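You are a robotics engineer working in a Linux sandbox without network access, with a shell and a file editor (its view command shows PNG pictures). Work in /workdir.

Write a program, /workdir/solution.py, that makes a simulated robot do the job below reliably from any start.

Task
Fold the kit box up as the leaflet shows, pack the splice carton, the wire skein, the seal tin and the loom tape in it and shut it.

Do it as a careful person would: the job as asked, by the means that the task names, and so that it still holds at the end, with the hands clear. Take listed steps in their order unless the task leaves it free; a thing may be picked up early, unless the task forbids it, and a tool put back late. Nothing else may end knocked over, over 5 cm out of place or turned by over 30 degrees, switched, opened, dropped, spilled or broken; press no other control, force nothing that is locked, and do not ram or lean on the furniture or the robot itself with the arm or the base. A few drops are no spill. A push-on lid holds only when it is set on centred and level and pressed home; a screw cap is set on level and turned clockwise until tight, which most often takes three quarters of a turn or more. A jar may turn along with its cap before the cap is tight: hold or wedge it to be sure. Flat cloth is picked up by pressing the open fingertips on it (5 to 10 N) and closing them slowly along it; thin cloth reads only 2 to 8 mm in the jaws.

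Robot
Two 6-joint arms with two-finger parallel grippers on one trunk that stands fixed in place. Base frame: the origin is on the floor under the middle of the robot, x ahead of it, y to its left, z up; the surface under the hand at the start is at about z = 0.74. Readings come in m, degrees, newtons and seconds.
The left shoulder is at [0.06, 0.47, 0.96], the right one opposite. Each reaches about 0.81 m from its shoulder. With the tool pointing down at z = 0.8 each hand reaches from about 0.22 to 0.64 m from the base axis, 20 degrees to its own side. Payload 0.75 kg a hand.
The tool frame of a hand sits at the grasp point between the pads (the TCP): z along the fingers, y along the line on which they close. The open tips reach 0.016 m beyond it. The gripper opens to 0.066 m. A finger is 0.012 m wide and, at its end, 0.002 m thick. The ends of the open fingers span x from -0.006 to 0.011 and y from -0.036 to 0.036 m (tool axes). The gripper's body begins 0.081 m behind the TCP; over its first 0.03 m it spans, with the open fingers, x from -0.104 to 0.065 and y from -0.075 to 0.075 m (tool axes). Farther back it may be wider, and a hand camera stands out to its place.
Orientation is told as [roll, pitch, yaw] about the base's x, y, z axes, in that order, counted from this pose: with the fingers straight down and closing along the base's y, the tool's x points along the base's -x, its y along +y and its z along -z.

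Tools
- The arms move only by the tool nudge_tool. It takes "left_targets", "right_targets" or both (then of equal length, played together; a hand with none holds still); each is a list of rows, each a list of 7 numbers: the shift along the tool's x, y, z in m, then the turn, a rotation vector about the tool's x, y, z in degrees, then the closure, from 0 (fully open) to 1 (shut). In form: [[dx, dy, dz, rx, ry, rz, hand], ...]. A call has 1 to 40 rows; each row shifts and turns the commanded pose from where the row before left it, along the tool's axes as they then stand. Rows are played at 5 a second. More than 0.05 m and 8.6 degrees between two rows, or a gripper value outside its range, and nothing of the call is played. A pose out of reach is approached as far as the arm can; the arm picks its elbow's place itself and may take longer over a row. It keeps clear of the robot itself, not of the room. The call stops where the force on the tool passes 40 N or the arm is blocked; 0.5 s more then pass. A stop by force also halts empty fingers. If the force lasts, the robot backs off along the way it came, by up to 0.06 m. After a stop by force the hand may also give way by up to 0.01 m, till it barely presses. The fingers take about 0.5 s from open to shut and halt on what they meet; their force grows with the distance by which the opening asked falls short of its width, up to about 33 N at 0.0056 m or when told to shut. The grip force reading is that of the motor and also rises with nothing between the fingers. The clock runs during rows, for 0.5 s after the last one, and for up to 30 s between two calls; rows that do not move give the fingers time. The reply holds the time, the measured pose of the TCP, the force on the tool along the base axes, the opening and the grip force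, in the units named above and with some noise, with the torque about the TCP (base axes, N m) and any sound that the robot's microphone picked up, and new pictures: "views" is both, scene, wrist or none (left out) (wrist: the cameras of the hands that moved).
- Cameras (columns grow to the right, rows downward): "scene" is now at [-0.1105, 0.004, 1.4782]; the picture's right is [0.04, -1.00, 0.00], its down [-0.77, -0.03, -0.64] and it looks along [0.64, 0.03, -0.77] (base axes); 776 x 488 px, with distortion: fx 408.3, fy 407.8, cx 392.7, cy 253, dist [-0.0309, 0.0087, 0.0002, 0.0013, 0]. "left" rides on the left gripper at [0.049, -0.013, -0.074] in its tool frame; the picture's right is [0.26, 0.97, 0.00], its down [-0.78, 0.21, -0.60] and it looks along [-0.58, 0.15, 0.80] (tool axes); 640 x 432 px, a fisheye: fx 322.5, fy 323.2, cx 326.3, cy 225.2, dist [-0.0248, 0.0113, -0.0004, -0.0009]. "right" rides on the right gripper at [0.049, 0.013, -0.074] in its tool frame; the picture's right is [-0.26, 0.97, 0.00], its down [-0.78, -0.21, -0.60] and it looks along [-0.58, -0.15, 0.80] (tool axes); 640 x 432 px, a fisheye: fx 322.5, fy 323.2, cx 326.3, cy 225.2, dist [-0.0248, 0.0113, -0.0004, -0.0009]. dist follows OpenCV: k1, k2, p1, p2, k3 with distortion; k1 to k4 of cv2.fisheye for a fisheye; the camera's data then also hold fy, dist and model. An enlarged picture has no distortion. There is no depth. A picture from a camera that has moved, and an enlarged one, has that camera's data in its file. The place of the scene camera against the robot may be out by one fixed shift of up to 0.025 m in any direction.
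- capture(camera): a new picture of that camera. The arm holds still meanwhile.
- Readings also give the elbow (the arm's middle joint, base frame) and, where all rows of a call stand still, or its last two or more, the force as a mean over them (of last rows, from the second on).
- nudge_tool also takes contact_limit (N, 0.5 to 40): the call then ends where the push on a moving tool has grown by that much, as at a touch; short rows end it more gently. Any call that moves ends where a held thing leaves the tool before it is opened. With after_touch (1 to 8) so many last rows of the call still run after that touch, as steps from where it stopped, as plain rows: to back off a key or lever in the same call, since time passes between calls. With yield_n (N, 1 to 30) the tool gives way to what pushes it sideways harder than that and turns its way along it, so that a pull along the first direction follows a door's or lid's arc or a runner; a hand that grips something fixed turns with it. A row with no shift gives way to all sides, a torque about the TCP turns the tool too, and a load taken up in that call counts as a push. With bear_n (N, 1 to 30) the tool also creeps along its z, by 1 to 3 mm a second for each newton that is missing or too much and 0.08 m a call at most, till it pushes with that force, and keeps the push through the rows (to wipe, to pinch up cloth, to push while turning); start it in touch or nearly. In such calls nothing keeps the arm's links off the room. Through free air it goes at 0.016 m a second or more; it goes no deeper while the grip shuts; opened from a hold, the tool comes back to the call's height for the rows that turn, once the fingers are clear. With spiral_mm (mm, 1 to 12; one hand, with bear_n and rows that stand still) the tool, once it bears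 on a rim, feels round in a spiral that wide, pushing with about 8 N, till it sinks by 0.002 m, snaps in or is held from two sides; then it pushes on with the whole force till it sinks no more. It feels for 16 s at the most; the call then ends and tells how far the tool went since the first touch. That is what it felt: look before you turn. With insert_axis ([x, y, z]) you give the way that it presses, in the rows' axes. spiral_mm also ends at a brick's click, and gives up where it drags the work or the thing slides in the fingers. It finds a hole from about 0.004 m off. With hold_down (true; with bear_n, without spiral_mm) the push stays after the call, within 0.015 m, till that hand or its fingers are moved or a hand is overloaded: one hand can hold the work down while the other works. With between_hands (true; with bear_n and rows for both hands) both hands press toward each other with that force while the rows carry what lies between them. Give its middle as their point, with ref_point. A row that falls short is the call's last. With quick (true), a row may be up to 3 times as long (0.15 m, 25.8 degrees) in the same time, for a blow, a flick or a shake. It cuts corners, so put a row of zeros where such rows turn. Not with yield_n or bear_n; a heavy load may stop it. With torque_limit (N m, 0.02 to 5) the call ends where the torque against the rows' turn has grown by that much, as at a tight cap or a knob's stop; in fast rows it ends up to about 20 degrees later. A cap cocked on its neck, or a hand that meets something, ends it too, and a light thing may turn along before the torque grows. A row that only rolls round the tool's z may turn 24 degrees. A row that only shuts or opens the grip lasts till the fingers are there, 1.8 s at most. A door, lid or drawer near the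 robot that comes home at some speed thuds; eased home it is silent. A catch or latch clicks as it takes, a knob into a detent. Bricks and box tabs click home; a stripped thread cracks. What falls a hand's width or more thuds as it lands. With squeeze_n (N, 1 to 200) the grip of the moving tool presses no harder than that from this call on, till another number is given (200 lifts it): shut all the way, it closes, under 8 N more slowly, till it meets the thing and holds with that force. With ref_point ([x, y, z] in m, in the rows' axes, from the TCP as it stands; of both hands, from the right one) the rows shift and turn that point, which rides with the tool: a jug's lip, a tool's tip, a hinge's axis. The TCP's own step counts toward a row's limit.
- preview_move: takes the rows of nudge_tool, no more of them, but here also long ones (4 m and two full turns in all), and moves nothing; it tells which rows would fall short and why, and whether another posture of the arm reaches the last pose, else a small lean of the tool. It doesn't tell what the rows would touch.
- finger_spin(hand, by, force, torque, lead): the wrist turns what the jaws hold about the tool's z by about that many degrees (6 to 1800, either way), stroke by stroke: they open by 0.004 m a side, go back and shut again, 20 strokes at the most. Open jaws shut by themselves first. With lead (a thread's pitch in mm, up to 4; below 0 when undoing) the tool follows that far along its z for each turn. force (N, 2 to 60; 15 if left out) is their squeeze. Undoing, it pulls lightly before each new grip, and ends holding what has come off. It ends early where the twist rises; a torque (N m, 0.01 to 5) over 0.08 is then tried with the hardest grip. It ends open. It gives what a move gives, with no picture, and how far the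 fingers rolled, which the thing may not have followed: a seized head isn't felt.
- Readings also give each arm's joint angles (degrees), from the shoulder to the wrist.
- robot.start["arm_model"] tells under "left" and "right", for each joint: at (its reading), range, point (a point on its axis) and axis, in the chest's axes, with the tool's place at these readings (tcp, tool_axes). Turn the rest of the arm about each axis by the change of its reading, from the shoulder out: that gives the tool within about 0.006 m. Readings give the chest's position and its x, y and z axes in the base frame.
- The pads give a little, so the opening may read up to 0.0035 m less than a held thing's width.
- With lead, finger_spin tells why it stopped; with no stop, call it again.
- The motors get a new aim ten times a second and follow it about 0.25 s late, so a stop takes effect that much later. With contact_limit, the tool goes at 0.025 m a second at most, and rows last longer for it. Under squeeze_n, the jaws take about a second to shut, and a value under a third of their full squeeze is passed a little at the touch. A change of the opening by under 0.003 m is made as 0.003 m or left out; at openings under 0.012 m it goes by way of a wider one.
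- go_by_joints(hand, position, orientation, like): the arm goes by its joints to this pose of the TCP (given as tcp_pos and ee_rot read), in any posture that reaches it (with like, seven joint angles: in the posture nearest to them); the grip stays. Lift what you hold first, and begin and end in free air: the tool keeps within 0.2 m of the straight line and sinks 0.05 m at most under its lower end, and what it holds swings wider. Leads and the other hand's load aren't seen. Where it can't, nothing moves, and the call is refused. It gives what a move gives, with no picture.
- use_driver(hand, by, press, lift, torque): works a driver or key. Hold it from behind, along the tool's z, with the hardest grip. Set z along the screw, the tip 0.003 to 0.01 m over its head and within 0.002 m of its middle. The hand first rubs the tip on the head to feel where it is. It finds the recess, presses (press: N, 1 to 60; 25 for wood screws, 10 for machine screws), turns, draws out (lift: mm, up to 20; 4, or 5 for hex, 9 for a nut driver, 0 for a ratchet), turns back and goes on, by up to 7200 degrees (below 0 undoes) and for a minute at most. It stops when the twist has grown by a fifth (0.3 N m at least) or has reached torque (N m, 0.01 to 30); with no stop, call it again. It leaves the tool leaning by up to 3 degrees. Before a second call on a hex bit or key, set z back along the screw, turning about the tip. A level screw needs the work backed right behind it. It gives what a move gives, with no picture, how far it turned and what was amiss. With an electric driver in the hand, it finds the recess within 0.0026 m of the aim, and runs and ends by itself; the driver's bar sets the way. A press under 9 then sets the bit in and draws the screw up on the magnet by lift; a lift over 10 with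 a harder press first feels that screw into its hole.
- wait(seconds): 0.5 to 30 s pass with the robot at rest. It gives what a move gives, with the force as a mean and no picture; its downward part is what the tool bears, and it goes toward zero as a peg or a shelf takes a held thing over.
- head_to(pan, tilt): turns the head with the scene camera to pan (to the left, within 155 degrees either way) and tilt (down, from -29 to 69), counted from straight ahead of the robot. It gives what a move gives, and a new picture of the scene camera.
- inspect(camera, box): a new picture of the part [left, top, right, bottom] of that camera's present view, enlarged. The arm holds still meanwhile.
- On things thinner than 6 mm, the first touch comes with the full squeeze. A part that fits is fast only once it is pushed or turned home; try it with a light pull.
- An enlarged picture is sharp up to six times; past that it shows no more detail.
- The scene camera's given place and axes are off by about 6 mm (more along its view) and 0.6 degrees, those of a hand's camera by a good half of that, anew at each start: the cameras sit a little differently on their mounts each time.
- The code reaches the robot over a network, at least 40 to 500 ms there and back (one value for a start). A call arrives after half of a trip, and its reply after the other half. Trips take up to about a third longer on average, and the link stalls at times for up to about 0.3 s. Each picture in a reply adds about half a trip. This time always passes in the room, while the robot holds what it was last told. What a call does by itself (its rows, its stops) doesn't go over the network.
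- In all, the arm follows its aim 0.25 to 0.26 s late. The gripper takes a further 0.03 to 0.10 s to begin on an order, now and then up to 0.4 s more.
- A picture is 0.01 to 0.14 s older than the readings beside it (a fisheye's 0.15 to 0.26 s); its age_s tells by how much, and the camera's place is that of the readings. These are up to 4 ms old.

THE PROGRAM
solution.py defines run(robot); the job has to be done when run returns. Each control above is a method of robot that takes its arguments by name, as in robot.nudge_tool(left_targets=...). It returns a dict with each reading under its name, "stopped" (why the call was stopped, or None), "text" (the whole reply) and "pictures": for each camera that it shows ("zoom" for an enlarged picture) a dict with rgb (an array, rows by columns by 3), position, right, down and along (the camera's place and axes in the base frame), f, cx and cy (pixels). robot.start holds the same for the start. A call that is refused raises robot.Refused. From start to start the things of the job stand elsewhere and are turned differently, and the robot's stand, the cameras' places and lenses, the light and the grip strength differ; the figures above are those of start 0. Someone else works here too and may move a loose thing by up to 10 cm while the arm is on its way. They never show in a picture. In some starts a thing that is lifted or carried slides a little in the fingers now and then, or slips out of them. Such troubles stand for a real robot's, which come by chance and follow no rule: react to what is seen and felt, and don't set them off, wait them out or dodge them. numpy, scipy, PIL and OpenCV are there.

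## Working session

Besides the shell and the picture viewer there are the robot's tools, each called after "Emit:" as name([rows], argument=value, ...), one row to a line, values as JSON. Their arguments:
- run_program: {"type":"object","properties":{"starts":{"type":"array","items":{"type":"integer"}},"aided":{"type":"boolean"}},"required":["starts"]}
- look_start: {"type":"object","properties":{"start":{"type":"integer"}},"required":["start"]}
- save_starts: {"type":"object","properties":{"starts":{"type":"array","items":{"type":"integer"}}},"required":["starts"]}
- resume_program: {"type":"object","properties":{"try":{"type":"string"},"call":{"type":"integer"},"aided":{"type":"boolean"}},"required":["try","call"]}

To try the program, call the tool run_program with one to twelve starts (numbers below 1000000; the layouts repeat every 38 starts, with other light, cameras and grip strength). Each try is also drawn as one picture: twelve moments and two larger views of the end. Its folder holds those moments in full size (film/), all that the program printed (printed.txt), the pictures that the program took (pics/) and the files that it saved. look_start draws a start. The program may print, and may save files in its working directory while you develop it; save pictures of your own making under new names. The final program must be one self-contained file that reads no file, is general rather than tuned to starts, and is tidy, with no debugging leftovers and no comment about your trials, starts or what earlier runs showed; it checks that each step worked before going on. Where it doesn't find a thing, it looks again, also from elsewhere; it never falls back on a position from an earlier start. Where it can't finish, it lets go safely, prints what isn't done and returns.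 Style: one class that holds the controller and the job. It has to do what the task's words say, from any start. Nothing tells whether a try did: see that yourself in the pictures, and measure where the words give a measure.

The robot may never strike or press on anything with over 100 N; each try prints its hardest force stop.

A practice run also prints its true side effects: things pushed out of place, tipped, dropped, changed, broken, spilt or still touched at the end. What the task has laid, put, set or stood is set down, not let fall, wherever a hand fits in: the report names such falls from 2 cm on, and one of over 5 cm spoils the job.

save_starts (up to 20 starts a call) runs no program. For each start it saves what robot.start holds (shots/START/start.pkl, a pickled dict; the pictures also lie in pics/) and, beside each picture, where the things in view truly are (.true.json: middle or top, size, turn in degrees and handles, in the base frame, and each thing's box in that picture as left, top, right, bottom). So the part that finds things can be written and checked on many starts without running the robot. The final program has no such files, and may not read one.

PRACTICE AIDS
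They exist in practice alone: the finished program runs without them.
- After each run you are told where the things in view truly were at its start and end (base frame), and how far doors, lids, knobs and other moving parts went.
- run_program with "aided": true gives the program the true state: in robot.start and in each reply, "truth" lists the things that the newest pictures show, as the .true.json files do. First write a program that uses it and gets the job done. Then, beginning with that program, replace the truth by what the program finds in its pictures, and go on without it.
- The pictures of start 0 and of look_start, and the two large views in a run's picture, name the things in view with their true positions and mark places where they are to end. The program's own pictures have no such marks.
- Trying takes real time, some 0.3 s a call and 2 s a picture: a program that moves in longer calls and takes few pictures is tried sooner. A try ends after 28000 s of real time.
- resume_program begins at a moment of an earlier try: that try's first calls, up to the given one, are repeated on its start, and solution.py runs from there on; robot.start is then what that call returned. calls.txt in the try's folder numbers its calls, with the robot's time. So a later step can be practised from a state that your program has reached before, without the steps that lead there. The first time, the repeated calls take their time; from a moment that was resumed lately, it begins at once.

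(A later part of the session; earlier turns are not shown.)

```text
truly, at the end (base frame, m): kit box middle [0.408, -0.022, 0.741], turned 0.0 degrees; kit box inside top [0.408, -0.02, 0.743], turned 0.0 degrees; wire skein middle [0.365, 0.01, 0.752], turned -90.0 degrees; kit box wall top middle [0.408, -0.116, 0.79], turned to 88.0 degrees (shut 90.0, open 0.0); kit box front wall middle [0.407, -0.119, 0.766], turned to 89.4 degrees (shut 90.0, open 0.0); kit box inner wall middle [0.408, -0.112, 0.766], turned to 91.1 degrees (shut 90.0, open 0.0); kit box lid flap middle [0.408, -0.107, 0.764], turned to 85.5 degrees (shut 90.0, open 0.0); kit box left front ear middle [0.345, -0.115, 0.766], turned to 89.6 degrees (shut 90.0, open 0.0); kit box back wall middle [0.408, 0.075, 0.766], turned to 87.6 degrees (shut 90.0, open 0.0); kit box left back ear middle [0.343, 0.071, 0.766], turned to 89.6 degrees (shut 90.0, open 0.0)
truly, parts that move: kit box left back ear turns from 90 (shut) to 0 (open) degrees: 0 at the start, -19.7 to 161.4 on the way, 89.6 at the end; kit box back wall turns from 90 (shut) to 0 (open) degrees: -0 at the start, -0 to 90.6 on the way, 87.6 at the end; kit box left side turns from 90 (shut) to 0 (open) degrees: 0 at the start, 0 to 143.2 on the way, 89.2 at the end; kit box left lid wing turns from 90 (shut) to 0 (open) degrees: 0 at the start, 0 to 172 on the way, 96.5 at the end; kit box lid turns from 90 (shut) to 0 (open) degrees: 0 at the start, -2.6 to 94.3 on the way, 94.3 at the end; kit box inner wall turns from 90 (shut) to 0 (open) degrees: 0 at the start, 0 to 110.7 on the way, 91.1 at the end; kit box wall top turns from 90 (shut) to 0 (open) degrees: -0 at the start, -0.1 to 97.1 on the way, 88 at the end;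 kit box right back ear turns from 90 (shut) to 0 (open) degrees: 0 at the start, -15.8 to 152.9 on the way, 89.6 at the end
Trouble in packing the things: a move was cut short (stopped in row 5 (right hand): the held thing left the tool; the commanded pose is now the measured one).
The box is folded, packed and shut.

start 1158: the program ran to its end; ended at 865 s after 424 calls; force stops 0; side effects: none; picture: runs/118_start1158/film.png
truly, at the start (base frame, m): kit box middle [0.45, 0.001, 0.741], turned -9.0 degrees; splice carton middle [0.603, -0.212, 0.75], turned -167.0 degrees; kit box inside top [0.45, 0.003, 0.743], turned -9.0 degrees; wire skein middle [0.412, 0.445, 0.749], turned 119.0 degrees; seal tin middle [0.484, -0.319, 0.749], turned -88.0 degrees; loom tape middle [0.349, -0.433, 0.749], turned 166.0 degrees; kit box inner wall middle [0.423, -0.172, 0.741], turned to 0.0 degrees (shut 90.0, open 0.0); kit box wall top middle [0.427, -0.145, 0.741], turned to -0.0 degrees (shut 90.0, open 0.0); kit box front wall middle [0.431, -0.118, 0.741], turned to -0.0 degrees (shut 90.0, open 0.0); kit box left side middle [0.336, 0.019, 0.741], turned to 0.0 degrees (shut 90.0, open 0.0); kit box left front ear middle [0.317, -0.102, 0.741], turned to -0.0 degrees (shut 90.0, open 0.0); kit box left back ear middle [0.355, 0.138, 0.741], turned to 0.0 degrees (shut 90.0, open 0.0); kit box back wall middle [0.469, 0.12, 0.741], turned to -0.0 degrees (shut 90.0, open 0.0); kit box right front ear middle [0.545, -0.138, 0.741], turned to -0.0 degrees (shut 90.0, open 0.0); kit box left lid wing middle [0.383, 0.254, 0.741], turned to 0.0 degrees (shut 90.0, open 0.0); kit box lid middle [0.487, 0.235, 0.741], turned to 0.0 degrees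 (shut 90.0, open 0.0)
truly, at the end (base frame, m): kit box middle [0.398, -0.028, 0.741], turned 0.0 degrees; kit box inside top [0.398, -0.027, 0.743], turned 0.0 degrees; wire skein middle [0.356, 0.002, 0.752], turned 90.0 degrees; kit box wall top middle [0.399, -0.122, 0.79], turned to 86.8 degrees (shut 90.0, open 0.0); kit box front wall middle [0.399, -0.125, 0.766], turned to 89.4 degrees (shut 90.0, open 0.0); kit box inner wall middle [0.399, -0.118, 0.766], turned to 92.3 degrees (shut 90.0, open 0.0); kit box lid flap middle [0.399, -0.114, 0.764], turned to 86.4 degrees (shut 90.0, open 0.0); kit box left front ear middle [0.336, -0.122, 0.766], turned to 89.6 degrees (shut 90.0, open 0.0); kit box back wall middle [0.398, 0.069, 0.766], turned to 88.3 degrees (shut 90.0, open 0.0); kit box left back ear middle [0.333, 0.064, 0.766], turned to 90.5 degrees (shut 90.0, open 0.0); kit box lid middle [0.398, -0.022, 0.787], turned to 93.5 degrees (shut 90.0, open 0.0)
truly, parts that move: kit box inner wall turns from 90 (shut) to 0 (open) degrees: 0 at the start, 0 to 109 on the way, 92.3 at the end; kit box wall top turns from 90 (shut) to 0 (open) degrees: -0 at the start, -0.1 to 92.7 on the way, 86.8 at the end; kit box front wall turns from 90 (shut) to 0 (open) degrees: -0 at the start, -0.3 to 93.5 on the way, 89.4 at the end; kit box left side turns from 90 (shut) to 0 (open) degrees: 0 at the start, 0 to 140.4 on the way, 89.2 at the end; kit box left front ear turns from 90 (shut) to 0 (open) degrees: -0 at the start, -14.6 to 154.4 on the way, 89.6 at the end; kit box left back ear turns from 90 (shut) to 0 (open) degrees: 0 at the start, -12.4 to 158 on the way, 90.5 at the end; kit box back wall turns from 90 (shut) to 0 (open) degrees: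 -0 at the start, -0 to 90.6 on the way, 88.3 at the end; kit box right front ear turns from 90 (shut) to 0 (open) degrees: -0 at the start, -25.2 to 152.1 on the way, 89.6 at the end
The box is folded, packed and shut.

start 1159: the program ran to its end; ended at 941 s after 436 calls; force stops 0; side effects: none; picture: runs/118_start1159/film.png
truly, at the start (base frame, m): kit box middle [0.436, -0.065, 0.741], turned -8.0 degrees; splice carton middle [0.52, -0.428, 0.75], turned -48.0 degrees; kit box inside top [0.436, -0.063, 0.743], turned -8.0 degrees; wire skein middle [0.413, 0.423, 0.749], turned -49.0 degrees; seal tin middle [0.351, -0.317, 0.749], turned -19.0 degrees; loom tape middle [0.515, -0.311, 0.749], turned -121.0 degrees; kit box left back ear middle [0.339, 0.071, 0.741], turned to 0.0 degrees (shut 90.0, open 0.0); kit box left side middle [0.322, -0.048, 0.741], turned to 0.0 degrees (shut 90.0, open 0.0); kit box back wall middle [0.453, 0.055, 0.741], turned to -0.0 degrees (shut 90.0, open 0.0); kit box left lid wing middle [0.366, 0.188, 0.741], turned to 0.0 degrees (shut 90.0, open 0.0); kit box lid middle [0.47, 0.169, 0.741], turned to 0.0 degrees (shut 90.0, open 0.0); kit box right back ear middle [0.568, 0.038, 0.741], turned to 0.0 degrees (shut 90.0, open 0.0); kit box left front ear middle [0.304, -0.169, 0.741], turned to 0.0 degrees (shut 90.0, open 0.0); kit box right side middle [0.551, -0.081, 0.741], turned to 0.0 degrees (shut 90.0, open 0.0); kit box front wall middle [0.419, -0.184, 0.741], turned to -0.0 degrees (shut 90.0, open 0.0); kit box inner wall middle [0.411, -0.238, 0.741], turned to 0.0 degrees (shut 90.0, open 0.0)
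truly, at the end (base frame, m): kit box middle [0.414, -0.031, 0.741], turned -2.0 degrees; kit box inside top [0.414, -0.029, 0.743], turned -2.0 degrees; wire skein middle [0.37, -0.006, 0.752], turned 87.0 degrees; kit box wall top middle [0.411, -0.124, 0.79], turned to 87.4 degrees (shut 90.0, open 0.0); kit box front wall middle [0.41, -0.128, 0.766], turned to 89.4 degrees (shut 90.0, open 0.0); kit box inner wall middle [0.411, -0.121, 0.766], turned to 91.8 degrees (shut 90.0, open 0.0); kit box lid flap middle [0.411, -0.116, 0.763], turned to 86.2 degrees (shut 90.0, open 0.0); kit box left front ear middle [0.348, -0.122, 0.766], turned to 89.6 degrees (shut 90.0, open 0.0); kit box back wall middle [0.417, 0.066, 0.766], turned to 88.3 degrees (shut 90.0, open 0.0); kit box left back ear middle [0.352, 0.064, 0.766], turned to 90.6 degrees (shut 90.0, open 0.0); kit box lid middle [0.414, -0.025, 0.786], turned to 93.7 degrees (shut 90.0, open 0.0)
truly, parts that move: kit box left back ear turns from 90 (shut) to 0 (open) degrees: 0 at the start, -16.5 to 162.7 on the way, 90.6 at the end; kit box left side turns from 90 (shut) to 0 (open) degrees: 0 at the start, 0 to 142.1 on the way, 89.2 at the end; kit box back wall turns from 90 (shut) to 0 (open) degrees: -0 at the start, -0 to 90.6 on the way, 88.3 at the end; kit box left lid wing turns from 90 (shut) to 0 (open) degrees: 0 at the start, 0 to 172 on the way, 97.2 at the end; kit box lid turns from 90 (shut) to 0 (open) degrees: 0 at the start, -2.9 to 93.7 on the way, 93.7 at the end; kit box right back ear turns from 90 (shut) to 0 (open) degrees: 0 at the start, -24.3 to 150.4 on the way, 90.6 at the end; kit box left front ear turns from 90 (shut) to 0 (open) degrees: 0 at the start, -18.2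 to 155.4 on the way, 89.6 at the end; kit box right side turns from 90 (shut) to 0 (open) degrees: 0 at the start, 0 to 144.8 on the way, 89.5 at the end
Trouble in packing the things: a move was cut short (stopped in row 5 (right hand): the held thing left the tool; the commanded pose is now the measured one).
The box is folded, packed and shut.

start 1162: the program ran to its end; ended at 945 s after 441 calls; force stops 0; side effects: none; picture: runs/118_start1162/film.png
truly, at the start (base frame, m): kit box middle [0.358, -0.132, 0.741], turned -11.0 degrees; splice carton middle [0.291, -0.41, 0.75], turned 90.0 degrees; kit box inside top [0.359, -0.13, 0.743], turned -11.0 degrees; wire skein middle [0.645, 0.488, 0.749], turned -53.0 degrees; seal tin middle [0.454, -0.367, 0.749], turned -165.0 degrees; loom tape middle [0.553, -0.247, 0.749], turned 70.0 degrees; kit box back wall middle [0.381, -0.014, 0.741], turned to -0.0 degrees (shut 90.0, open 0.0); kit box left back ear middle [0.268, 0.008, 0.741], turned to 0.0 degrees (shut 90.0, open 0.0); kit box lid middle [0.404, 0.1, 0.741], turned to 0.0 degrees (shut 90.0, open 0.0); kit box left lid wing middle [0.3, 0.123, 0.741], turned to 0.0 degrees (shut 90.0, open 0.0); kit box right front ear middle [0.448, -0.275, 0.741], turned to -0.0 degrees (shut 90.0, open 0.0); kit box inner wall middle [0.324, -0.304, 0.741], turned to 0.0 degrees (shut 90.0, open 0.0); kit box right back ear middle [0.495, -0.036, 0.741], turned to 0.0 degrees (shut 90.0, open 0.0); kit box wall top middle [0.33, -0.278, 0.741], turned to -0.0 degrees (shut 90.0, open 0.0); kit box left side middle [0.245, -0.11, 0.741], turned to 0.0 degrees (shut 90.0, open 0.0); kit box right lid wing middle [0.508, 0.082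, 0.741], turned to 0.0 degrees (shut 90.0, open 0.0)
truly, at the end (base frame, m): kit box middle [0.4, -0.022, 0.741], turned 2.0 degrees; kit box inside top [0.4, -0.02, 0.743], turned 2.0 degrees; wire skein middle [0.356, 0.007, 0.752], turned -89.0 degrees; kit box wall top middle [0.403, -0.116, 0.79], turned to 86.8 degrees (shut 90.0, open 0.0); kit box front wall middle [0.403, -0.119, 0.766], turned to 89.4 degrees (shut 90.0, open 0.0); kit box inner wall middle [0.403, -0.112, 0.766], turned to 92.3 degrees (shut 90.0, open 0.0); kit box lid flap middle [0.403, -0.107, 0.765], turned to 86.4 degrees (shut 90.0, open 0.0); kit box left front ear middle [0.34, -0.117, 0.766], turned to 89.6 degrees (shut 90.0, open 0.0); kit box back wall middle [0.397, 0.075, 0.766], turned to 88.0 degrees (shut 90.0, open 0.0); kit box left back ear middle [0.333, 0.069, 0.766], turned to 89.9 degrees (shut 90.0, open 0.0)
truly, parts that move: kit box back wall turns from 90 (shut) to 0 (open) degrees: -0 at the start, -0 to 90.6 on the way, 88 at the end; kit box left back ear turns from 90 (shut) to 0 (open) degrees: 0 at the start, -22.5 to 161.8 on the way, 89.9 at the end; kit box lid turns from 90 (shut) to 0 (open) degrees: 0 at the start, -2.6 to 93.4 on the way, 93.4 at the end; kit box left lid wing turns from 90 (shut) to 0 (open) degrees: 0 at the start, 0 to 172 on the way, 97.4 at the end; kit box right front ear turns from 90 (shut) to 0 (open) degrees: -0 at the start, -22.4 to 152.9 on the way, 89.6 at the end; kit box inner wall turns from 90 (shut) to 0 (open) degrees: 0 at the start, 0 to 108.4 on the way, 92.3 at the end; kit box right back ear turns from 90 (shut) to 0 (open) degrees: 0 at the start, -20 to 152.9 on the way, 90.2 at the end; kit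 box wall top turns from 90 (shut) to 0 (open) degrees: -0 at the start, -0.2 to 91.1 on the way, 86.8 at the end
Trouble in raising the far side: the right arm does not reach.
The box is folded, packed and shut.

start 1164: the program ran to its end; ended at 846 s after 409 calls; force stops 0; side effects: none; picture: runs/118_start1164/film.png
truly, at the start (base frame, m): kit box middle [0.42, -0.056, 0.741], turned 7.0 degrees; splice carton middle [0.322, -0.395, 0.75], turned -127.0 degrees; kit box inside top [0.42, -0.054, 0.743], turned 7.0 degrees; wire skein middle [0.564, 0.475, 0.749], turned 109.0 degrees; seal tin middle [0.502, -0.425, 0.749], turned -45.0 degrees; loom tape middle [0.57, -0.3, 0.749], turned -174.0 degrees; kit box back wall middle [0.406, 0.064, 0.741], turned to -0.0 degrees (shut 90.0, open 0.0); kit box left back ear middle [0.292, 0.05, 0.741], turned to 0.0 degrees (shut 90.0, open 0.0); kit box lid middle [0.393, 0.179, 0.741], turned to 0.0 degrees (shut 90.0, open 0.0); kit box left lid wing middle [0.287, 0.17, 0.741], turned to 0.0 degrees (shut 90.0, open 0.0); kit box left side middle [0.306, -0.069, 0.741], turned to 0.0 degrees (shut 90.0, open 0.0); kit box right back ear middle [0.521, 0.077, 0.741], turned to 0.0 degrees (shut 90.0, open 0.0); kit box right lid wing middle [0.497, 0.195, 0.741], turned to 0.0 degrees (shut 90.0, open 0.0); kit box lid flap middle [0.379, 0.289, 0.741], turned to 0.0 degrees (shut 90.0, open 0.0); kit box right side middle [0.535, -0.042, 0.741], turned to 0.0 degrees (shut 90.0, open 0.0); kit box inner wall middle [0.441, -0.229, 0.741], turned to 0.0 degrees (shut 90.0, open 0.0)
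truly, at the end (base frame, m): kit box middle [0.41, -0.037, 0.741], turned -2.0 degrees; kit box inside top [0.41, -0.035, 0.743], turned -2.0 degrees; wire skein middle [0.368, -0.007, 0.752], turned 89.0 degrees; seal tin middle [0.385, -0.085, 0.752], turned 30.0 degrees; loom tape middle [0.451, -0.076, 0.752], turned -122.0 degrees; kit box wall top middle [0.407, -0.13, 0.79], turned to 87.2 degrees (shut 90.0, open 0.0); kit box front wall middle [0.407, -0.134, 0.766], turned to 89.4 degrees (shut 90.0, open 0.0); kit box inner wall middle [0.407, -0.126, 0.766], turned to 91.9 degrees (shut 90.0, open 0.0); kit box lid flap middle [0.407, -0.122, 0.764], turned to 86.3 degrees (shut 90.0, open 0.0); kit box left front ear middle [0.345, -0.128, 0.766], turned to 89.6 degrees (shut 90.0, open 0.0); kit box back wall middle [0.413, 0.061, 0.766], turned to 88.2 degrees (shut 90.0, open 0.0); kit box left back ear middle [0.349, 0.058, 0.766], turned to 90.3 degrees (shut 90.0, open 0.0); kit box lid middle [0.41, -0.03, 0.787], turned to 93.5 degrees (shut 90.0, open 0.0)
truly, parts that move: kit box back wall turns from 90 (shut) to 0 (open) degrees: -0 at the start, -0 to 90.6 on the way, 88.2 at the end; kit box left back ear turns from 90 (shut) to 0 (open) degrees: 0 at the start, -21.2 to 160.2 on the way, 90.3 at the end; kit box lid turns from 90 (shut) to 0 (open) degrees: 0 at the start, -2.8 to 93.5 on the way, 93.5 at the end; kit box left lid wing turns from 90 (shut) to 0 (open) degrees: 0 at the start, 0 to 172 on the way, 96.4 at the end; kit box left side turns from 90 (shut) to 0 (open) degrees: 0 at the start, 0 to 143.7 on the way, 89.2 at the end; kit box right back ear turns from 90 (shut) to 0 (open) degrees: 0 at the start, -22.9 to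 155.7 on the way, 90.5 at the end; kit box right lid wing turns from 90 (shut) to 0 (open) degrees: 0 at the start, -0.2 to 172 on the way, 96.3 at the end; kit box lid flap turns from 90 (shut) to 0 (open) degrees: 0 at the start, -4 to 114.6 on the way, 86.3 at the end
The box is folded, packed and shut.

start 1167: the program ran to its end; ended at 1010 s after 430 calls; force stops 0; side effects: none; picture: runs/118_start1167/film.png
truly, at the start (base frame, m): kit box middle [0.384, -0.004, 0.741], turned -2.0 degrees; splice carton middle [0.584, -0.222, 0.75], turned 170.0 degrees; kit box inside top [0.384, -0.002, 0.743], turned -2.0 degrees; wire skein middle [0.515, 0.445, 0.749], turned 113.0 degrees; seal tin middle [0.391, -0.444, 0.749], turned 113.0 degrees; loom tape middle [0.479, -0.248, 0.749], turned -154.0 degrees; kit box inner wall middle [0.378, -0.179, 0.741], turned to 0.0 degrees (shut 90.0, open 0.0); kit box wall top middle [0.379, -0.152, 0.741], turned to -0.0 degrees (shut 90.0, open 0.0); kit box right front ear middle [0.495, -0.13, 0.741], turned to -0.0 degrees (shut 90.0, open 0.0); kit box front wall middle [0.38, -0.125, 0.741], turned to -0.0 degrees (shut 90.0, open 0.0); kit box left back ear middle [0.273, 0.12, 0.741], turned to 0.0 degrees (shut 90.0, open 0.0); kit box left side middle [0.268, 0.0, 0.741], turned to 0.0 degrees (shut 90.0, open 0.0); kit box left front ear middle [0.264, -0.122, 0.741], turned to -0.0 degrees (shut 90.0, open 0.0); kit box back wall middle [0.388, 0.117, 0.741], turned to -0.0 degrees (shut 90.0, open 0.0); kit box left lid wing middle [0.286, 0.239, 0.741], turned to 0.0 degrees (shut 90.0, open 0.0); kit box right side middle [0.5, -0.008, 0.741], turned to 0.0 degrees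 (shut 90.0, open 0.0)
truly, at the end (base frame, m): kit box middle [0.403, -0.027, 0.741], turned 1.0 degrees; kit box inside top [0.403, -0.025, 0.743], turned 1.0 degrees; wire skein middle [0.361, 0.003, 0.752], turned 91.0 degrees; kit box wall top middle [0.404, -0.12, 0.79], turned to 87.2 degrees (shut 90.0, open 0.0); kit box front wall middle [0.404, -0.124, 0.766], turned to 89.4 degrees (shut 90.0, open 0.0); kit box inner wall middle [0.404, -0.117, 0.766], turned to 92.0 degrees (shut 90.0, open 0.0); kit box lid flap middle [0.404, -0.112, 0.764], turned to 85.9 degrees (shut 90.0, open 0.0); kit box left front ear middle [0.342, -0.121, 0.766], turned to 89.6 degrees (shut 90.0, open 0.0); kit box back wall middle [0.402, 0.071, 0.766], turned to 87.9 degrees (shut 90.0, open 0.0); kit box right back ear middle [0.467, 0.067, 0.766], turned to 90.0 degrees (shut 90.0, open 0.0); kit box left back ear middle [0.337, 0.066, 0.766], turned to 89.8 degrees (shut 90.0, open 0.0); leaflet middle [0.725, 0.139, 0.873], turned -93.0 degrees
truly, parts that move: kit box inner wall turns from 90 (shut) to 0 (open) degrees: 0 at the start, 0 to 110.6 on the way, 92 at the end; kit box wall top turns from 90 (shut) to 0 (open) degrees: -0 at the start, -0.2 to 93.3 on the way, 87.2 at the end; kit box right front ear turns from 90 (shut) to 0 (open) degrees: -0 at the start, -23.4 to 156.7 on the way, 89.6 at the end; kit box front wall turns from 90 (shut) to 0 (open) degrees: -0 at the start, -0 to 91.7 on the way, 89.4 at the end; kit box left back ear turns from 90 (shut) to 0 (open) degrees: 0 at the start, -25.4 to 161.5 on the way, 89.8 at the end; kit box left side turns from 90 (shut) to 0 (open) degrees: 0 at the start, 0 to 145.2 on the way, 89.2 at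 the end; kit box left front ear turns from 90 (shut) to 0 (open) degrees: -0 at the start, -26.3 to 153.4 on the way, 89.6 at the end; kit box back wall turns from 90 (shut) to 0 (open) degrees: -0 at the start, -0 to 90.6 on the way, 87.9 at the end
The box is folded, packed and shut.
```

```bash
cd /workdir && python3 dev/sum.py 118 | cut -c1-220 | tail -80; ls dev | head -80
```

```text
== 118_start1142
  again: {'scoop_ear far front ear': 2, 'raise_lid': 2} slides 3 maxwrong 0.013
  force: 261:press_:r30 1
  reach:  heard: 254:click, click  unseen: 0
  packed: rton [35 34] kein [-42  30] tape [ 44 -35] tin [-23 -49] | last X=406(+0) Y=-18(+2) YA=-1(+0) bW=94(+7) LI=96(+2) FL=40(-46)
== 118_start1144
  again: {'raise_lid': 2} slides 2 maxwrong 0.016
  force: 107:touch_:r29 229:press_:r30 2
  reach:  heard: 222:click, click  unseen: 0
  packed: rton [35 35] kein [-44  30] tape [ 45 -36] tin [-23 -50] | last X=406(+2) Y=-22(+8) YA=0(+0) bW=96(+7) LI=87(-7) FL=57(-29)
== 118_start1149
  again: {'scoop_ear far front ear': 8, 'raise_lid': 2} slides 3 maxwrong 0.022
   137 TROUBLE the far side does not take its fold
  force: 336:press_:r30 1
  reach:  heard: 329:click, click  unseen: 0
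  packed: rton [34 35] kein [-43  28] tape [ 45 -34] tin [-19 -47] | last X=409(-5) Y=-19(+7) YA=-1(+0) bW=102(+14) LI=88(-6) FL=51(-36)
== 118_start1152
  again: {'raise_lid': 2} slides 1 maxwrong 0.017
  force: 180:scoop_:l28 211:press_:r28 2
  reach:  heard: 204:click, click  unseen: 0
  packed: rton [37 34] kein [-43  26] tape [ 44 -38] tin [-23 -48] | last X=406(+1) Y=-20(+4) YA=0(-0) bW=96(+8) LI=90(-3) FL=48(-38)
== 118_start1153
  again: {'raise_lid': 2} slides 1 maxwrong 0.012
  force: 183:scoop_:l28 214:press_:r32 275:bear:l29 3
  reach:  heard: 207:click, click  unseen: 0
  packed: rton [36 34] kein [-45  26] tape [ 44 -39] tin [-21 -46] | last X=410(-0) Y=-25(+5) YA=-1(-0) bW=95(+7) LI=90(-4) FL=52(-34)
== 118_start1154
  again: {'scoop_ear near front ear': 2, 'raise_lid': 2} slides 3 maxwrong 0.012
  force: 256:press_:r32 316:bear:l30 2
  reach:  heard: 249:click, click  unseen: 0
  packed: rton [38 37] kein [-45  32] tape [ 44 -37] tin [-19 -50] | last X=405(-2) Y=-20(+8) YA=1(-0) bW=94(+7) LI=94(-1) FL=45(-40)
== 118_start1156
  again: {'carry splice carton': 3, 'scoop_ear near front ear': 2, 'raise_lid': 2} slides 0 maxwrong 0.02
   335 TROUBLE a move was cut short (stopped in row 5 (right hand): the held thing left the tool; the commanded pose is now the measu
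  force: 94:touch_:r30 228:press_:r28 2
  reach:  heard: 221:click, click  unseen: 0
  packed: rton [35 36] kein [-43  32] tape [ 44 -37] tin [-22 -49] | last X=410(+2) Y=-18(+4) YA=-0(-0) bW=96(+9) LI=92(-3) FL=48(-38)
== 118_start1158
  again: {'scoop_ear far front ear': 2, 'raise_lid': 2} slides 2 maxwrong 0.024
  force: 312:bear:l28 1
  reach:  heard: 244:click, click  unseen: 0
  packed: rton [34 36] kein [-42  31] tape [ 46 -37] tin [-16 -51] | last X=400(+1) Y=-18(+10) YA=1(+1) bW=110(+22) LI=82(-11) FL=46(-40)
== 118_start1159
  again: {'carry seal tin': 3, 'raise_lid': 2} slides 2 maxwrong 0.014
   385 TROUBLE a move was cut short (stopped in row 5 (right hand): the held thing left the tool; the commanded pose is now the measu
  force: 235:press_:r32 1
  reach:  heard: 228:click, click  unseen: 0
  packed: rton [38 32] kein [-44  26] tape [ 51 -41] tin [-15 -48] | last X=408(-5) Y=-24(+7) YA=-1(+1) bW=88(-0) LI=104(+10) FL=90(+4)
== 118_start1162
  again: {'scoop_ear far front ear': 2, 'lever_side far side far front ear': 3, 'raise_lid': 2} slides 3 maxwrong 0.015
   83 TROUBLE the right arm does not reach
  force: 211:hold:l30 268:press_:r30 328:bear:l33 329:bear:l31 330:bear:l29 337:bear:l32 6
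  reach:  heard: 261:click, click  unseen: 0
  packed: rton [34 35] kein [-46  29] tape [ 41 -37] tin [-27 -50] | last X=405(+5) Y=-19(+3) YA=1(-1) bW=98(+10) LI=91(-2) FL=45(-41)
== 118_start1164
  again: {'raise_lid': 2} slides 2 maxwrong 0.016
  force: 236:press_:r31 1
  reach:  heard: 229:click, click  unseen: 0
  packed: rton [36 37] kein [-44  30] tape [ 43 -37] tin [-22 -48] | last X=410(-0) Y=-23(+14) YA=-1(+1) bW=94(+6) LI=94(+0) FL=46(-40)
== 118_start1167
  again: {'scoop_ear near front ear': 2, 'raise_lid': 2} slides 3 maxwrong 0.016
  force: 257:press_:r29 1
  reach:  heard: 250:click, click  unseen: 0
  packed: rton [35 33] kein [-42  30] tape [ 43 -38] tin [-22 -50] | last X=407(+4) Y=-30(-3) YA=0(-0) bW=88(+1) LI=102(+9) FL=90(+4)
cal.pkl
cal0.py
cal1.py
cal2.py
cur.py
ed.py
ends.py
env.py
evl.py
exp.py
final.py
final_v1.py
geom0.py
kin.py
last.sh
layouts.py
lib0.py
lib1.py
lib2.py
looks.py
m.png
m2.png
margins.py
mk.py
mk2.py
mock.py
mock2.py
mock3.py
mont.py
old_tuck.py
pushes.py
rect.py
rolls.py
s_sides.py
scoops.py
sides.py
stiff.py
strokes.py
sum.py
t.py
t2.py
t3.py
tr.sh
true_pose.json
vis0.py
```

```bash
cd /workdir && python3 dev/final.py && wc solution.py && diff dev/final_v1.py solution.py
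```

```text
unused {'_', '__init__'}
1453 lines, longest 145
 1453  9877 78661 solution.py
439a440
>         self.mishaps = (RuntimeError, robot.Refused, ValueError, cv2.error)  # the last two: a picture that allows no fit
564c565
<             except (RuntimeError, self.robot.Refused):
---
>             except self.mishaps:
720a722,731
>     def seek_blank(self):
>         """Turns the head until the flat blank is in view. Returns its place and turn."""
>         self.park(*HANDS)
>         for tilt, pan in product((52, 35), (0, 25, -25)):
>             self.scene = as_told(self.robot.head_to(pan=pan, tilt=tilt)['pictures']['scene'])
>             seen, *place = find_blank(self.scene)
>             if seen > 0.6:
>                 return place
>         raise RuntimeError('the blank is not in sight')
> 
723,727c734
<         self.park(*HANDS)
<         self.scene = as_told(self.robot.head_to(pan=0, tilt=52)['pictures']['scene'])
<         seen, *place = find_blank(self.scene)
<         if seen < 0.6:
<             raise RuntimeError('the blank is not in sight')
---
>         place = self.seek_blank()
1403c1410
<             with suppress(RuntimeError, self.robot.Refused):
---
>             with suppress(*self.mishaps):
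1408c1415
<             with suppress(RuntimeError, self.robot.Refused):
---
>             with suppress(*self.mishaps):
1414c1421
<         with suppress(RuntimeError, self.robot.Refused):
---
>         with suppress(*self.mishaps):
1436c1443
<                 except (RuntimeError, self.robot.Refused) as trouble:
---
>                 except self.mishaps as trouble:
```

```bash
cd /workdir && grep -c "Dev" solution.py; sed -n 1,430p solution.py
```

```text
0
"""Folds the kit box, packs the four things and shuts it.

Lengths are in mm, angles in degrees and forces in N. The box frame has its origin under the middle
of the box's floor, x away from the robot and y toward the lid. Where the lid lies to the robot's
right, that frame is mirrored and the hands swap their parts.
"""
import re
from collections import namedtuple
from contextlib import suppress
from functools import partial
from itertools import combinations, cycle, product

import cv2
import numpy as np
from scipy.ndimage import distance_transform_edt, map_coordinates, minimum_filter1d
from scipy.optimize import least_squares
from scipy.spatial.transform import Rotation

DEG = np.pi / 180
X, Y, Z = np.eye(3)
NONE = np.zeros(3)
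HANDS = ('left', 'right')
TABLE_Z = 740.0


def unit(v):
    return np.asarray(v, float) / np.linalg.norm(v)


def turn(vector):
    """Rotation matrix of a rotation vector."""
    return cv2.Rodrigues(np.asarray(vector, float) * DEG)[0]


def turn_vector(matrix):
    return Rotation.from_matrix(matrix).as_rotvec() / DEG


def sin(angle):
    return np.sin(angle * DEG)


def cos(angle):
    return np.cos(angle * DEG)


def bearing(v):
    return np.arctan2(v[1], v[0]) / DEG


def sweep(start, end, step):
    """Values from just after start to end, at most step apart."""
    return np.linspace(start, end, int(abs(end - start) / step) + 2)[1:]


# ---------------------------------------------------------------------------------------- arms

Arm = namedtuple('Arm', 'shoulder upper fore hand')
Aim = namedtuple('Aim', 'joints gap force sent sense push')  # sent: the joints, led by friction and by the push
Way = namedtuple('Way', 'point axes gap force', defaults=(NONE,))  # point: midway between the tips

OPEN = 66.0
TIP = np.array([2.0, 0.0, 16.0])                            # end of the fingers, from the TCP
TOOL = np.array([[0, 0, 1], [0, 1, 0], [-1, 0, 0]], float)  # tool axes in the last link
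CORNERS = np.array([[x, y, -0.8] for x in (-2.7, 6.5) for y in (-OPEN / 2, OPEN / 2)])  # of the open fingers' ends
BODY = np.array([[x, s * y, z] for s in (-1, 1)              # corners of the gripper's body, from the tips
                 for x, y, z in ((20, 75, -97), (-24, 75, -97), (63, 30, -86), (-106, 45, -121))])
STIFFNESS = np.array([46, 240, 150, 60, 200, 30]) * 1000 * DEG  # N mm per degree
JOINT_LOW = np.array([-170, -175, 12, -170, -100, -170])
JOINT_HIGH = np.array([170, -11, 162, 170, 122, 170])


def forward(arm, joints):
    """Fingertip, tool axes and the fingertip's Jacobian (mm per radian)."""
    frame, point, pivots, axes = np.eye(3), arm.shoulder, [], []
    for axis, angle, length in zip((Z, Y, Y, X, Y, X), joints, (0, arm.upper, arm.fore, 0, 0, arm.hand)):
        pivots.append(point)
        axes.append(frame @ axis)
        frame = frame @ turn(axis * angle)
        point = point + length * frame[:, 0]
    tip = point + frame @ TOOL @ TIP
    return tip, frame @ TOOL, np.cross(axes, tip - np.array(pivots)).T


def to_wrist(arm, tip, axes):
    return tip - axes @ (TIP + arm.hand * Z) - arm.shoulder


def inverse(arm, tip, axes):
    """Joint angles, elbow up, that put the fingertip there or as near as the arm reaches."""
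    wrist = to_wrist(arm, tip, axes)
    a, b, far = arm.upper, arm.fore, np.linalg.norm(wrist)
    rise = np.arcsin(wrist[2] / far) + np.arccos(min(1, (a * a + far * far - b * b) / (2 * a * far)))
    bend = np.arccos(min(1, (far * far - a * a - b * b) / (2 * a * b)))
    rest = (turn(Z * bearing(wrist)) @ turn(Y * (bend - rise) / DEG)).T @ axes @ TOOL.T
    return np.array([bearing(wrist) * DEG, -rise, bend, np.arctan2(rest[1, 0], -rest[2, 0]),
                     np.arccos(np.clip(rest[0, 0], -1, 1)), np.arctan2(rest[0, 1], rest[0, 2])]) / DEG


def lag(arm, joints, sense):
    """How far each joint trails its aim, by friction and sag; sense is the way it last went, from -1 to 1."""
    reach = arm.upper * cos(joints[1]) + arm.fore * cos(joints[1] + joints[2])
    return sense * (0.12, reach / 600, 0.35, 0.22, 0.28, 0.14) + (0, (290 - reach) / 420, 0, 0, 0, 0)


def tool(yaw, lean_x=0, lean_y=0):
    """Axes of a downward tool turned by yaw, then leant so that it points toward +x and +y."""
    slope = np.tan(np.array([lean_x, lean_y]) * DEG)
    steep = max(np.hypot(*slope), 1e-9)
    lean = np.array([slope[1], -slope[0], 0]) / steep * np.arctan(steep) / DEG
    return turn(lean) @ turn(Z * yaw) @ np.diag([-1.0, 1, -1])


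def by_finger(point, axes, side, force=NONE, gap=OPEN):
    """The waypoint that puts one fingertip, the one toward side, at point."""
    return Way(point - np.sign(axes[:, 1] @ side) * axes[:, 1] * gap / 2, axes, gap, force)


def backed(way, distance):
    return way._replace(point=way.point - distance * way.axes[:, 2])


def fouls(way, points, behind):
    """Whether the gripper touches any of the points, from so far behind its fingertips on."""
    x, y, z = ((points - way.point) @ way.axes).T
    fingers = (z > -115) & (abs(x) < np.minimum(10 - 0.36 * z, 35)) & (abs(y) < way.gap / 2 + 5 - 0.46 * z)
    body = (z < np.interp(x, (-40, -30), (-105, -72))) & (abs(x + 21) < 100) & (abs(y) < np.where(abs(x) < 35, 88, 58))
    return ((fingers | body) & (z < -behind)).any()


def astride(first, second, force=NONE):
    """The waypoint that puts the fingertips at two points, from as high as can be."""
    across = unit(second - first)
    down = unit(across * across[2] - Z)
    return Way((first + second) / 2, np.c_[np.cross(across, down), across, down], np.linalg.norm(second - first), force)


# ----------------------------------------------------------------------------------------- box

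Panel = namedtuple('Panel', 'parent hinge out depth outline')
CARD = 2.8


def blank():
    """The panels of the flat blank, each with the middle of its crease and the way out from it."""
    panels = {}

    def add(name, parent, hinge, out, outline):
        hinge, outline = np.r_[hinge, 0.0], np.c_[np.array(outline), np.zeros(len(outline))]
        if cv2.contourArea(outline[:, :2].astype('f4'), True) < 0:
            outline = outline[::-1]
        panels[name] = Panel(parent, hinge, out, ((outline - hinge) @ out).max(), outline)

    def across(name, parent, y0, y1, half0, half1):
        add(name, parent, (0, y0), np.sign(y1) * Y, [(half0, y0), (half1, y1), (-half1, y1), (-half0, y0)])

    across('floor', None, -96.5, 96.6, 91.5, 91.5)
    across('front wall', 'floor', -96.5, -144.5, 93, 93)
    across('wall top', 'front wall', -144.5, -151.3, 88.8, 88.8)
    across('inner wall', 'wall top', -151.3, -196.6, 88.8, 85.8)
    across('back wall', 'floor', 96.6, 144.6, 91.5, 91.5)
    across('lid', 'back wall', 144.6, 327.5, 87.3, 87.3)
    across('flap', 'lid', 327.5, 366.7, 82, 70.5)
    for side, s in (('near', -1), ('far', 1)):
        for name, parent, hinge, out, outline in (
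                ('side', 'floor', (91.5, 0), s * X, [(91.5, -93.2), (139.6, -93.2), (139.6, 93.2), (91.5, 93.2)]),
                ('front ear', side + ' side', (116.4, -93.2), -Y,
                 [(95, -93.2), (137.8, -93.2), (137.8, -132.8), (128, -152.5), (95, -152.5)]),
                ('back ear', side + ' side', (116.4, 93.2), Y,
                 [(95, 93.2), (137.8, 93.2), (137.8, 129), (128, 148), (95, 148)]),
                ('wing', 'lid', (87.3, 235.2), s * X,
                 [(87.3, 150.7), (95.5, 152), (104, 157.3), (112, 166), (120.3, 179), (126.8, 193.7),
                  (126.8, 305), (87.3, 319.7)])):
            add(f'{side} {name}', parent, np.array(hinge) * (s, 1), out, np.array(outline) * (s, 1))
    return panels


PANELS = blank()
CREASES = [name for name in PANELS if name != 'floor']
FLAT = dict.fromkeys(CREASES, 0.0)
FRONT = ['front wall', 'wall top', 'inner wall']
COVER = ['back wall', 'lid', 'flap']
SIDES = ['far side', 'near side']
EARS = ['far front ear', 'near front ear', 'far back ear', 'near back ear']
WINGS = ['far wing', 'near wing']
SURVEY = [(330, 150, 130, 0, 0, 0), (400, 200, 90, 0, -15, 25), (330, 170, 65, 0, 0, 48), (420, 180, 80, 45, 5, 20),
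          (440, 150, 100, 85, 0, 5), (340, 150, 70, 80, 20, 0), (350, 120, 60, 10, 20, 10), (380, 100, 110, -45, 10, 25),
          (420, 100, 90, -75, 0, 30), (410, 130, 150, -10, -15, 20)]  # from where a hand views the blank: place, yaw and leans
WALL_GRIP = Way(np.array([-20, -93, 20.0]), tool(0, 20), 0)


def panel_frame(box, name):
    """Rotation and shift from the flat blank to the box frame; box holds the angle of each crease."""
    panel = PANELS[name]
    if panel.parent is None:
        return np.eye(3), Z * CARD / 2
    rotation, shift = panel_frame(box, panel.parent)
    fold = turn(np.array([panel.out[1], -panel.out[0], 0]) * box[name])
    return rotation @ fold, shift + rotation @ (panel.hinge - fold @ panel.hinge)


def on_panel(box, name, point):
    """Where a point of the flat blank lies on the folded box."""
    rotation, shift = panel_frame(box, name)
    return rotation @ point + shift


def rim(name):
    """Points, 3 mm apart, along the cut edge that comes to face up."""
    outline = PANELS[name].outline
    return np.vstack([np.linspace(a, b, int(np.linalg.norm(b - a) / 3), endpoint=False)
                      for a, b in zip(outline, np.roll(outline, 1, 0)) if min(abs(a[0]), abs(b[0])) > 110])


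def blank_distances():
    """The distance from the flat blank's outline, below zero inside it, on a half-millimetre grid."""
    inside = np.zeros((1200, 1800), 'u1')
    tabs = [np.array([(33, -195), (35, -200), (66, -200), (68, -195)]) * (s, 1) for s in (-1, 1)]
    for outline in tabs + [panel.outline[:, :2] for panel in PANELS.values()]:
        cv2.fillConvexPoly(inside, np.rint(2 * (outline + (300, 360)))[:, ::-1].astype('i4'), 1)
    inside = cv2.morphologyEx(inside, cv2.MORPH_CLOSE, np.ones((15, 15)))
    return (cv2.distanceTransform(1 - inside, cv2.DIST_L2, 0) - cv2.distanceTransform(inside, cv2.DIST_L2, 0) + inside) / 2


BLANK = blank_distances()
SLABS = {name: np.vstack([panel.outline + s * CARD / 2 * Z for s in (-1, 1)]) for name, panel in PANELS.items()}
FACES = {name: np.linspace(*np.linspace(*(np.array([(x, y, 0) for y in np.sort(panel.outline[:, 1])[[0, -1]]])
                                          for x in np.sort(panel.outline[:, 0])[[0, -1]]), 10, axis=1), 10).reshape(-1, 3)
         for name, panel in PANELS.items()}
RIMS = {name: rim(name) for name in SIDES + EARS + WINGS}


def off_blank(points):
    return map_coordinates(BLANK, 2 * np.moveaxis(points[..., :2] + (300, 360), -1, 0), order=1, mode='nearest')


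# -------------------------------------------------------------------------------------- things

GRIP_HEIGHT = 6.0  # of the fingertips over a thing's foot
Shape = namedtuple('Shape', 'length width foot top square', defaults=(False,))
Thing = namedtuple('Thing', 'body colour mark slot squeeze')  # mark: the part that has that colour; slot: its place in the box
THINGS = {'splice carton': Thing(Shape(70, 42, 0, 20, True), 'yellow', Shape(70, 42, 0, 20, True), (34, 36), 10),
          'wire skein': Thing(Shape(100, 46, 0, 18), 'red', Shape(90, 43, 4, 13), (-44, 27), 14),
          'loom tape': Thing(Shape(54, 54, 0, 19), 'card', Shape(38, 38, 19, 19), (46, -40), 14),
          'seal tin': Thing(Shape(51, 51, 0, 19), 'green', Shape(49, 49, 14, 19), (-19, -51), 18)}


def solid(shape, place):
    """Points round the foot and the top of a shape that stands on the table at x, y and yaw."""
    angles = np.arange(0, 360, 15)
    ring = np.c_[cos(angles), sin(angles), 0 * angles]
    if shape.square:
        ring /= abs(ring).max(1, keepdims=True)
    ring = ring * (shape.length / 2, shape.width / 2, 0) @ turn(Z * place[2]).T
    return np.vstack([ring + (*place[:2], TABLE_Z + height) for height in (shape.foot, shape.top)])


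# ------------------------------------------------------------------------------------ pictures

View = namedtuple('View', 'picture position axes')  # axes: the picture's right and down, and the line of sight
CELL = 3.0
GRID = np.moveaxis(np.mgrid[150:900:CELL, -750:750:CELL, 0:1][..., 0], 0, -1)  # the table, seen from above


def distances(place):
    """How far each cell of the table lies from a place."""
    return np.linalg.norm(GRID[..., :2] - place[:2], axis=2)


def as_told(picture):
    axes = Rotation.from_matrix(np.transpose([picture[key] for key in ('right', 'down', 'along')])).as_matrix()
    return View(picture, 1000 * np.array(picture['position']), axes)


def project(view, points):
    """Pixels of points in the base frame."""
    lens, seen = view.picture, (points - view.position) @ view.axes
    flat = seen[..., :2] / np.maximum(seen[..., 2:], 1)
    if lens.get('model') == 'fisheye':
        radius = np.linalg.norm(flat, axis=-1, keepdims=True) + 1e-9
        flat = flat * np.arctan(radius) / radius
    if 'dist' in lens:
        square = (flat ** 2).sum(-1, keepdims=True)
        flat = flat * (1 + square * (lens['dist'][0] + square * lens['dist'][1]))
    return flat * (lens['f'], lens.get('fy', lens['f'])) + (lens['cx'], lens['cy'])


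def rays(lens, pixels):
    """Lines of sight, in the camera's axes."""
    flat = (pixels - (lens['cx'], lens['cy'])) / (lens['f'], lens.get('fy', lens['f']))
    if 'dist' in lens and len(flat):
        model = cv2.fisheye if lens.get('model') == 'fisheye' else cv2
        flat = model.undistortPoints(flat[:, None], np.eye(3), np.array(lens['dist']))[:, 0]
    return np.c_[flat, np.ones(len(flat))]


def sample(image, pixels):
    return map_coordinates(image, [pixels[..., 1], pixels[..., 0]], order=1)


def from_above(view, image, height=0):
    return cv2.remap(image.astype('f4'), project(view, GRID + (TABLE_Z + height) * Z).astype('f4'), None, cv2.INTER_LINEAR)


def colours(picture):
    """Masks of the things' colours. The green table sets the exposure and the white balance."""
    red, green, blue = np.moveaxis(cv2.GaussianBlur(picture['rgb'].astype('f4'), (0, 0), 0.7) + 10, -1, 0)
    table = (red < 0.82 * green) & (red > 0.55 * green) & (blue < green) & (green > 65)
    if table.any():
        gain = [np.median(green[table] / channel[table]) for channel in (red, blue)]
        red, blue = red * gain[0] * 0.69, blue * gain[1] * 0.8
    level = np.median(green[table]) if table.any() else 115
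    light, warm, cool = np.maximum(red, green) / level, np.log(red / green), np.log(blue / green)
    return {'light': light,
            'table': (warm < -0.2) & (warm > -0.58) & (cool < 0) & (cool > -0.4),
            'card': (warm > -0.02) & (warm < 0.6) & (warm - cool > 0.22) & (cool > -0.56) & (light > 0.4),
            'white': (abs(warm - 0.03) < 0.12) & (abs(cool) < 0.12) & (light > 1.2),
            'dark': (warm > -0.17) & (cool > -0.15) & (light < 0.75),
            'yellow': (warm > -0.1) & (warm < 0.6) & (light > 0.7) & ((cool < -0.58) | (green - blue > 0.6 * level)),
            'red': warm > 0.65,
            'green': (warm < -0.3) & (2 * green - red - blue > 0.95 * level)}


def card_edges(picture, count=250):
    """Lines of sight to places where the card's face ends against the table."""
    masks = colours(picture)
    red = cv2.GaussianBlur(picture['rgb'][..., 0], (0, 0), 1)
    rows, columns = np.nonzero(cv2.Canny(red, 30, 60, L2gradient=True))
    inward = np.c_[cv2.Sobel(red, cv2.CV_32F, 1, 0, ksize=7)[rows, columns], cv2.Sobel(red, cv2.CV_32F, 0, 1, ksize=7)[rows, columns]]
    inward /= np.linalg.norm(inward, axis=1, keepdims=True) + 1
    pixels = np.c_[columns, rows]
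    found = np.all([sample(mask.astype('f4'), pixels + step * inward) > 0.5 for mask, steps in
                    ((masks['card'] & (masks['light'] > 0.9), (3, 7, 12)), (masks['table'], (-9, -13))) for step in steps], axis=0)
    return rays(picture, pixels[found][::found.sum() // count + 1])


def tip_corners(pictures, mount):
    """Lines of sight of a hand's camera to the four corners of the open fingers' ends."""
    rows, columns = np.nonzero(np.percentile([colours(picture)['light'] for picture in pictures], 75, axis=0) < 0.7)
    lines = rays(pictures[0], np.c_[columns, rows])
    turned = lines @ turn(mount[3:]).T
    x, y, z = (mount[:3] + turned * (np.sign(turned[:, 1:2]) * OPEN / 2 - mount[1]) / turned[:, 1:2]).T
    near = (abs(x) < 20) & (abs(z) < 35)
    return lines[[np.argmax(np.where(near & (y * corner[1] > 0), z + np.sign(corner[0]) * x, -99)) for corner in CORNERS]]


def seen_from(lines):
    """The place on the tool from which the fingers' corners lie along these lines."""
    across = np.array([np.eye(3) - np.outer(unit(line), unit(line)) for line in lines])
    return np.linalg.solve(across.sum(0), np.einsum('nij,nj->i', across, CORNERS))


def onto_plane(position, directions, height):
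    return position + directions * ((TABLE_Z + height - position[..., 2:]) / np.minimum(directions[..., 2:], -0.05))


def find_blank(view):
    """Place and turn of the flat blank in a picture of the whole table, and how much of it is seen there."""
    card = from_above(view, colours(view.picture)['card'])
    patch = np.moveaxis(np.mgrid[-130:131, -130:131, 0:1][..., 0], 0, -1) * CELL
    fits = []
    for yaw in range(-180, 180, 4):
        off = off_blank(patch @ turn(Z * yaw))
        score = cv2.filter2D(card, -1, (2.0 * (off < 0) - (off < 15)) / (off < 0).sum(), borderType=cv2.BORDER_CONSTANT)
        fits.append((score.max(), *GRID.reshape(-1, 3)[score.argmax(), :2], yaw))
    return max(fits)


def robust_fit(misses, spread, scales):
    """Values, expected within spread of zero, that make misses(values) small; each round forgives less."""
    values = np.zeros(len(spread))
    for scale in scales:
        miss = misses(values)
        slopes = np.array([misses(values + step) - miss for step in np.diag(spread) / 20]) * 20
        weighed = slopes / (1 + (miss / scale) ** 2) ** 2 / (6 * scale) ** 2
        values -= spread * np.linalg.solve(weighed @ slopes.T + np.eye(len(spread)), weighed @ miss + values / spread)
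    return values, misses(values)


def covered(view, solids):
    """The part of the picture that convex solids cover."""
    drawn = np.zeros(view.picture['rgb'].shape[:2], 'u1')
    for points in solids:
        cv2.fillConvexPoly(drawn, cv2.convexHull((16 * project(view, points)).astype('i4')), 1, shift=4)
    return drawn.view(bool)


def climb(score, best, rounds):
    """Improves a dict of values. Each round tries each of its changes by so many steps either way."""
    for changes, step, count in rounds:
        for change in changes:
            best = max(({**best, **{key: best[key] + i * step * share for key, share in change.items()}}
                        for i in sorted(range(-count, count + 1), key=abs)), key=score)
    return best


def fit_mark(view, mask, mark, middle):
    """Place and turn of a shape near middle whose outline is that of the mask, or None."""
    def extent(sights):
        return (onto_plane(view.position, sights, mark.top) @ directions).max(0)

    near = covered(view, [solid(Shape(*[1.5 * mark.length] * 2, mark.foot, mark.top), middle)])
    count, patches = cv2.connectedComponents(mask.astype('u1'))
    inside = np.bincount(patches[near & mask], minlength=count)
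    rows, columns = np.nonzero(((inside > 0.8 * np.bincount(patches.ravel())) & (inside > near.sum() / 100))[patches])
    if len(rows) < 20:
        return None
    directions = np.array([turn(Z * angle)[0] for angle in range(0, 360, 15)]).T
    seen = extent(rays(view.picture, np.c_[columns, rows]) @ view.axes.T)
    fit = min((least_squares(lambda place: extent(solid(mark, place) - view.position) - seen, middle + yaw * Z)
               for yaw in (0, 60, 120)), key=lambda fit: fit.cost)
    return fit.x if abs(fit.fun.mean()) < 5 and fit.fun.std() < mark.length / 25 else None


def find_thing(view, name, expected=None):
    """Place and turn of a thing, or None where the picture does not show it whole."""
    def share(colour, near, far):
        ring = (near <= radius) & (radius < far)
        return cv2.filter2D(from_above(view, masks[colour], mark.top), -1, ring / ring.sum())

    (_, colour, mark, *_), masks = THINGS[name], colours(view.picture)
    radius = np.hypot(*np.mgrid[-20:21, -20:21]) * CELL - mark.length / 2
    score = (share(colour, -99, 0) - share(colour, 4, 10)) * (share('dark', 2, 9) if colour == 'card' else 1)
    if expected is not None:
        score *= distances(expected) < 120
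    for _ in range(4):
        middle = GRID.reshape(-1, 3)[score.argmax()]
        place = fit_mark(view, masks[colour], mark, middle) if score.max() > 0.1 else None
        if place is not None:
            return place
```

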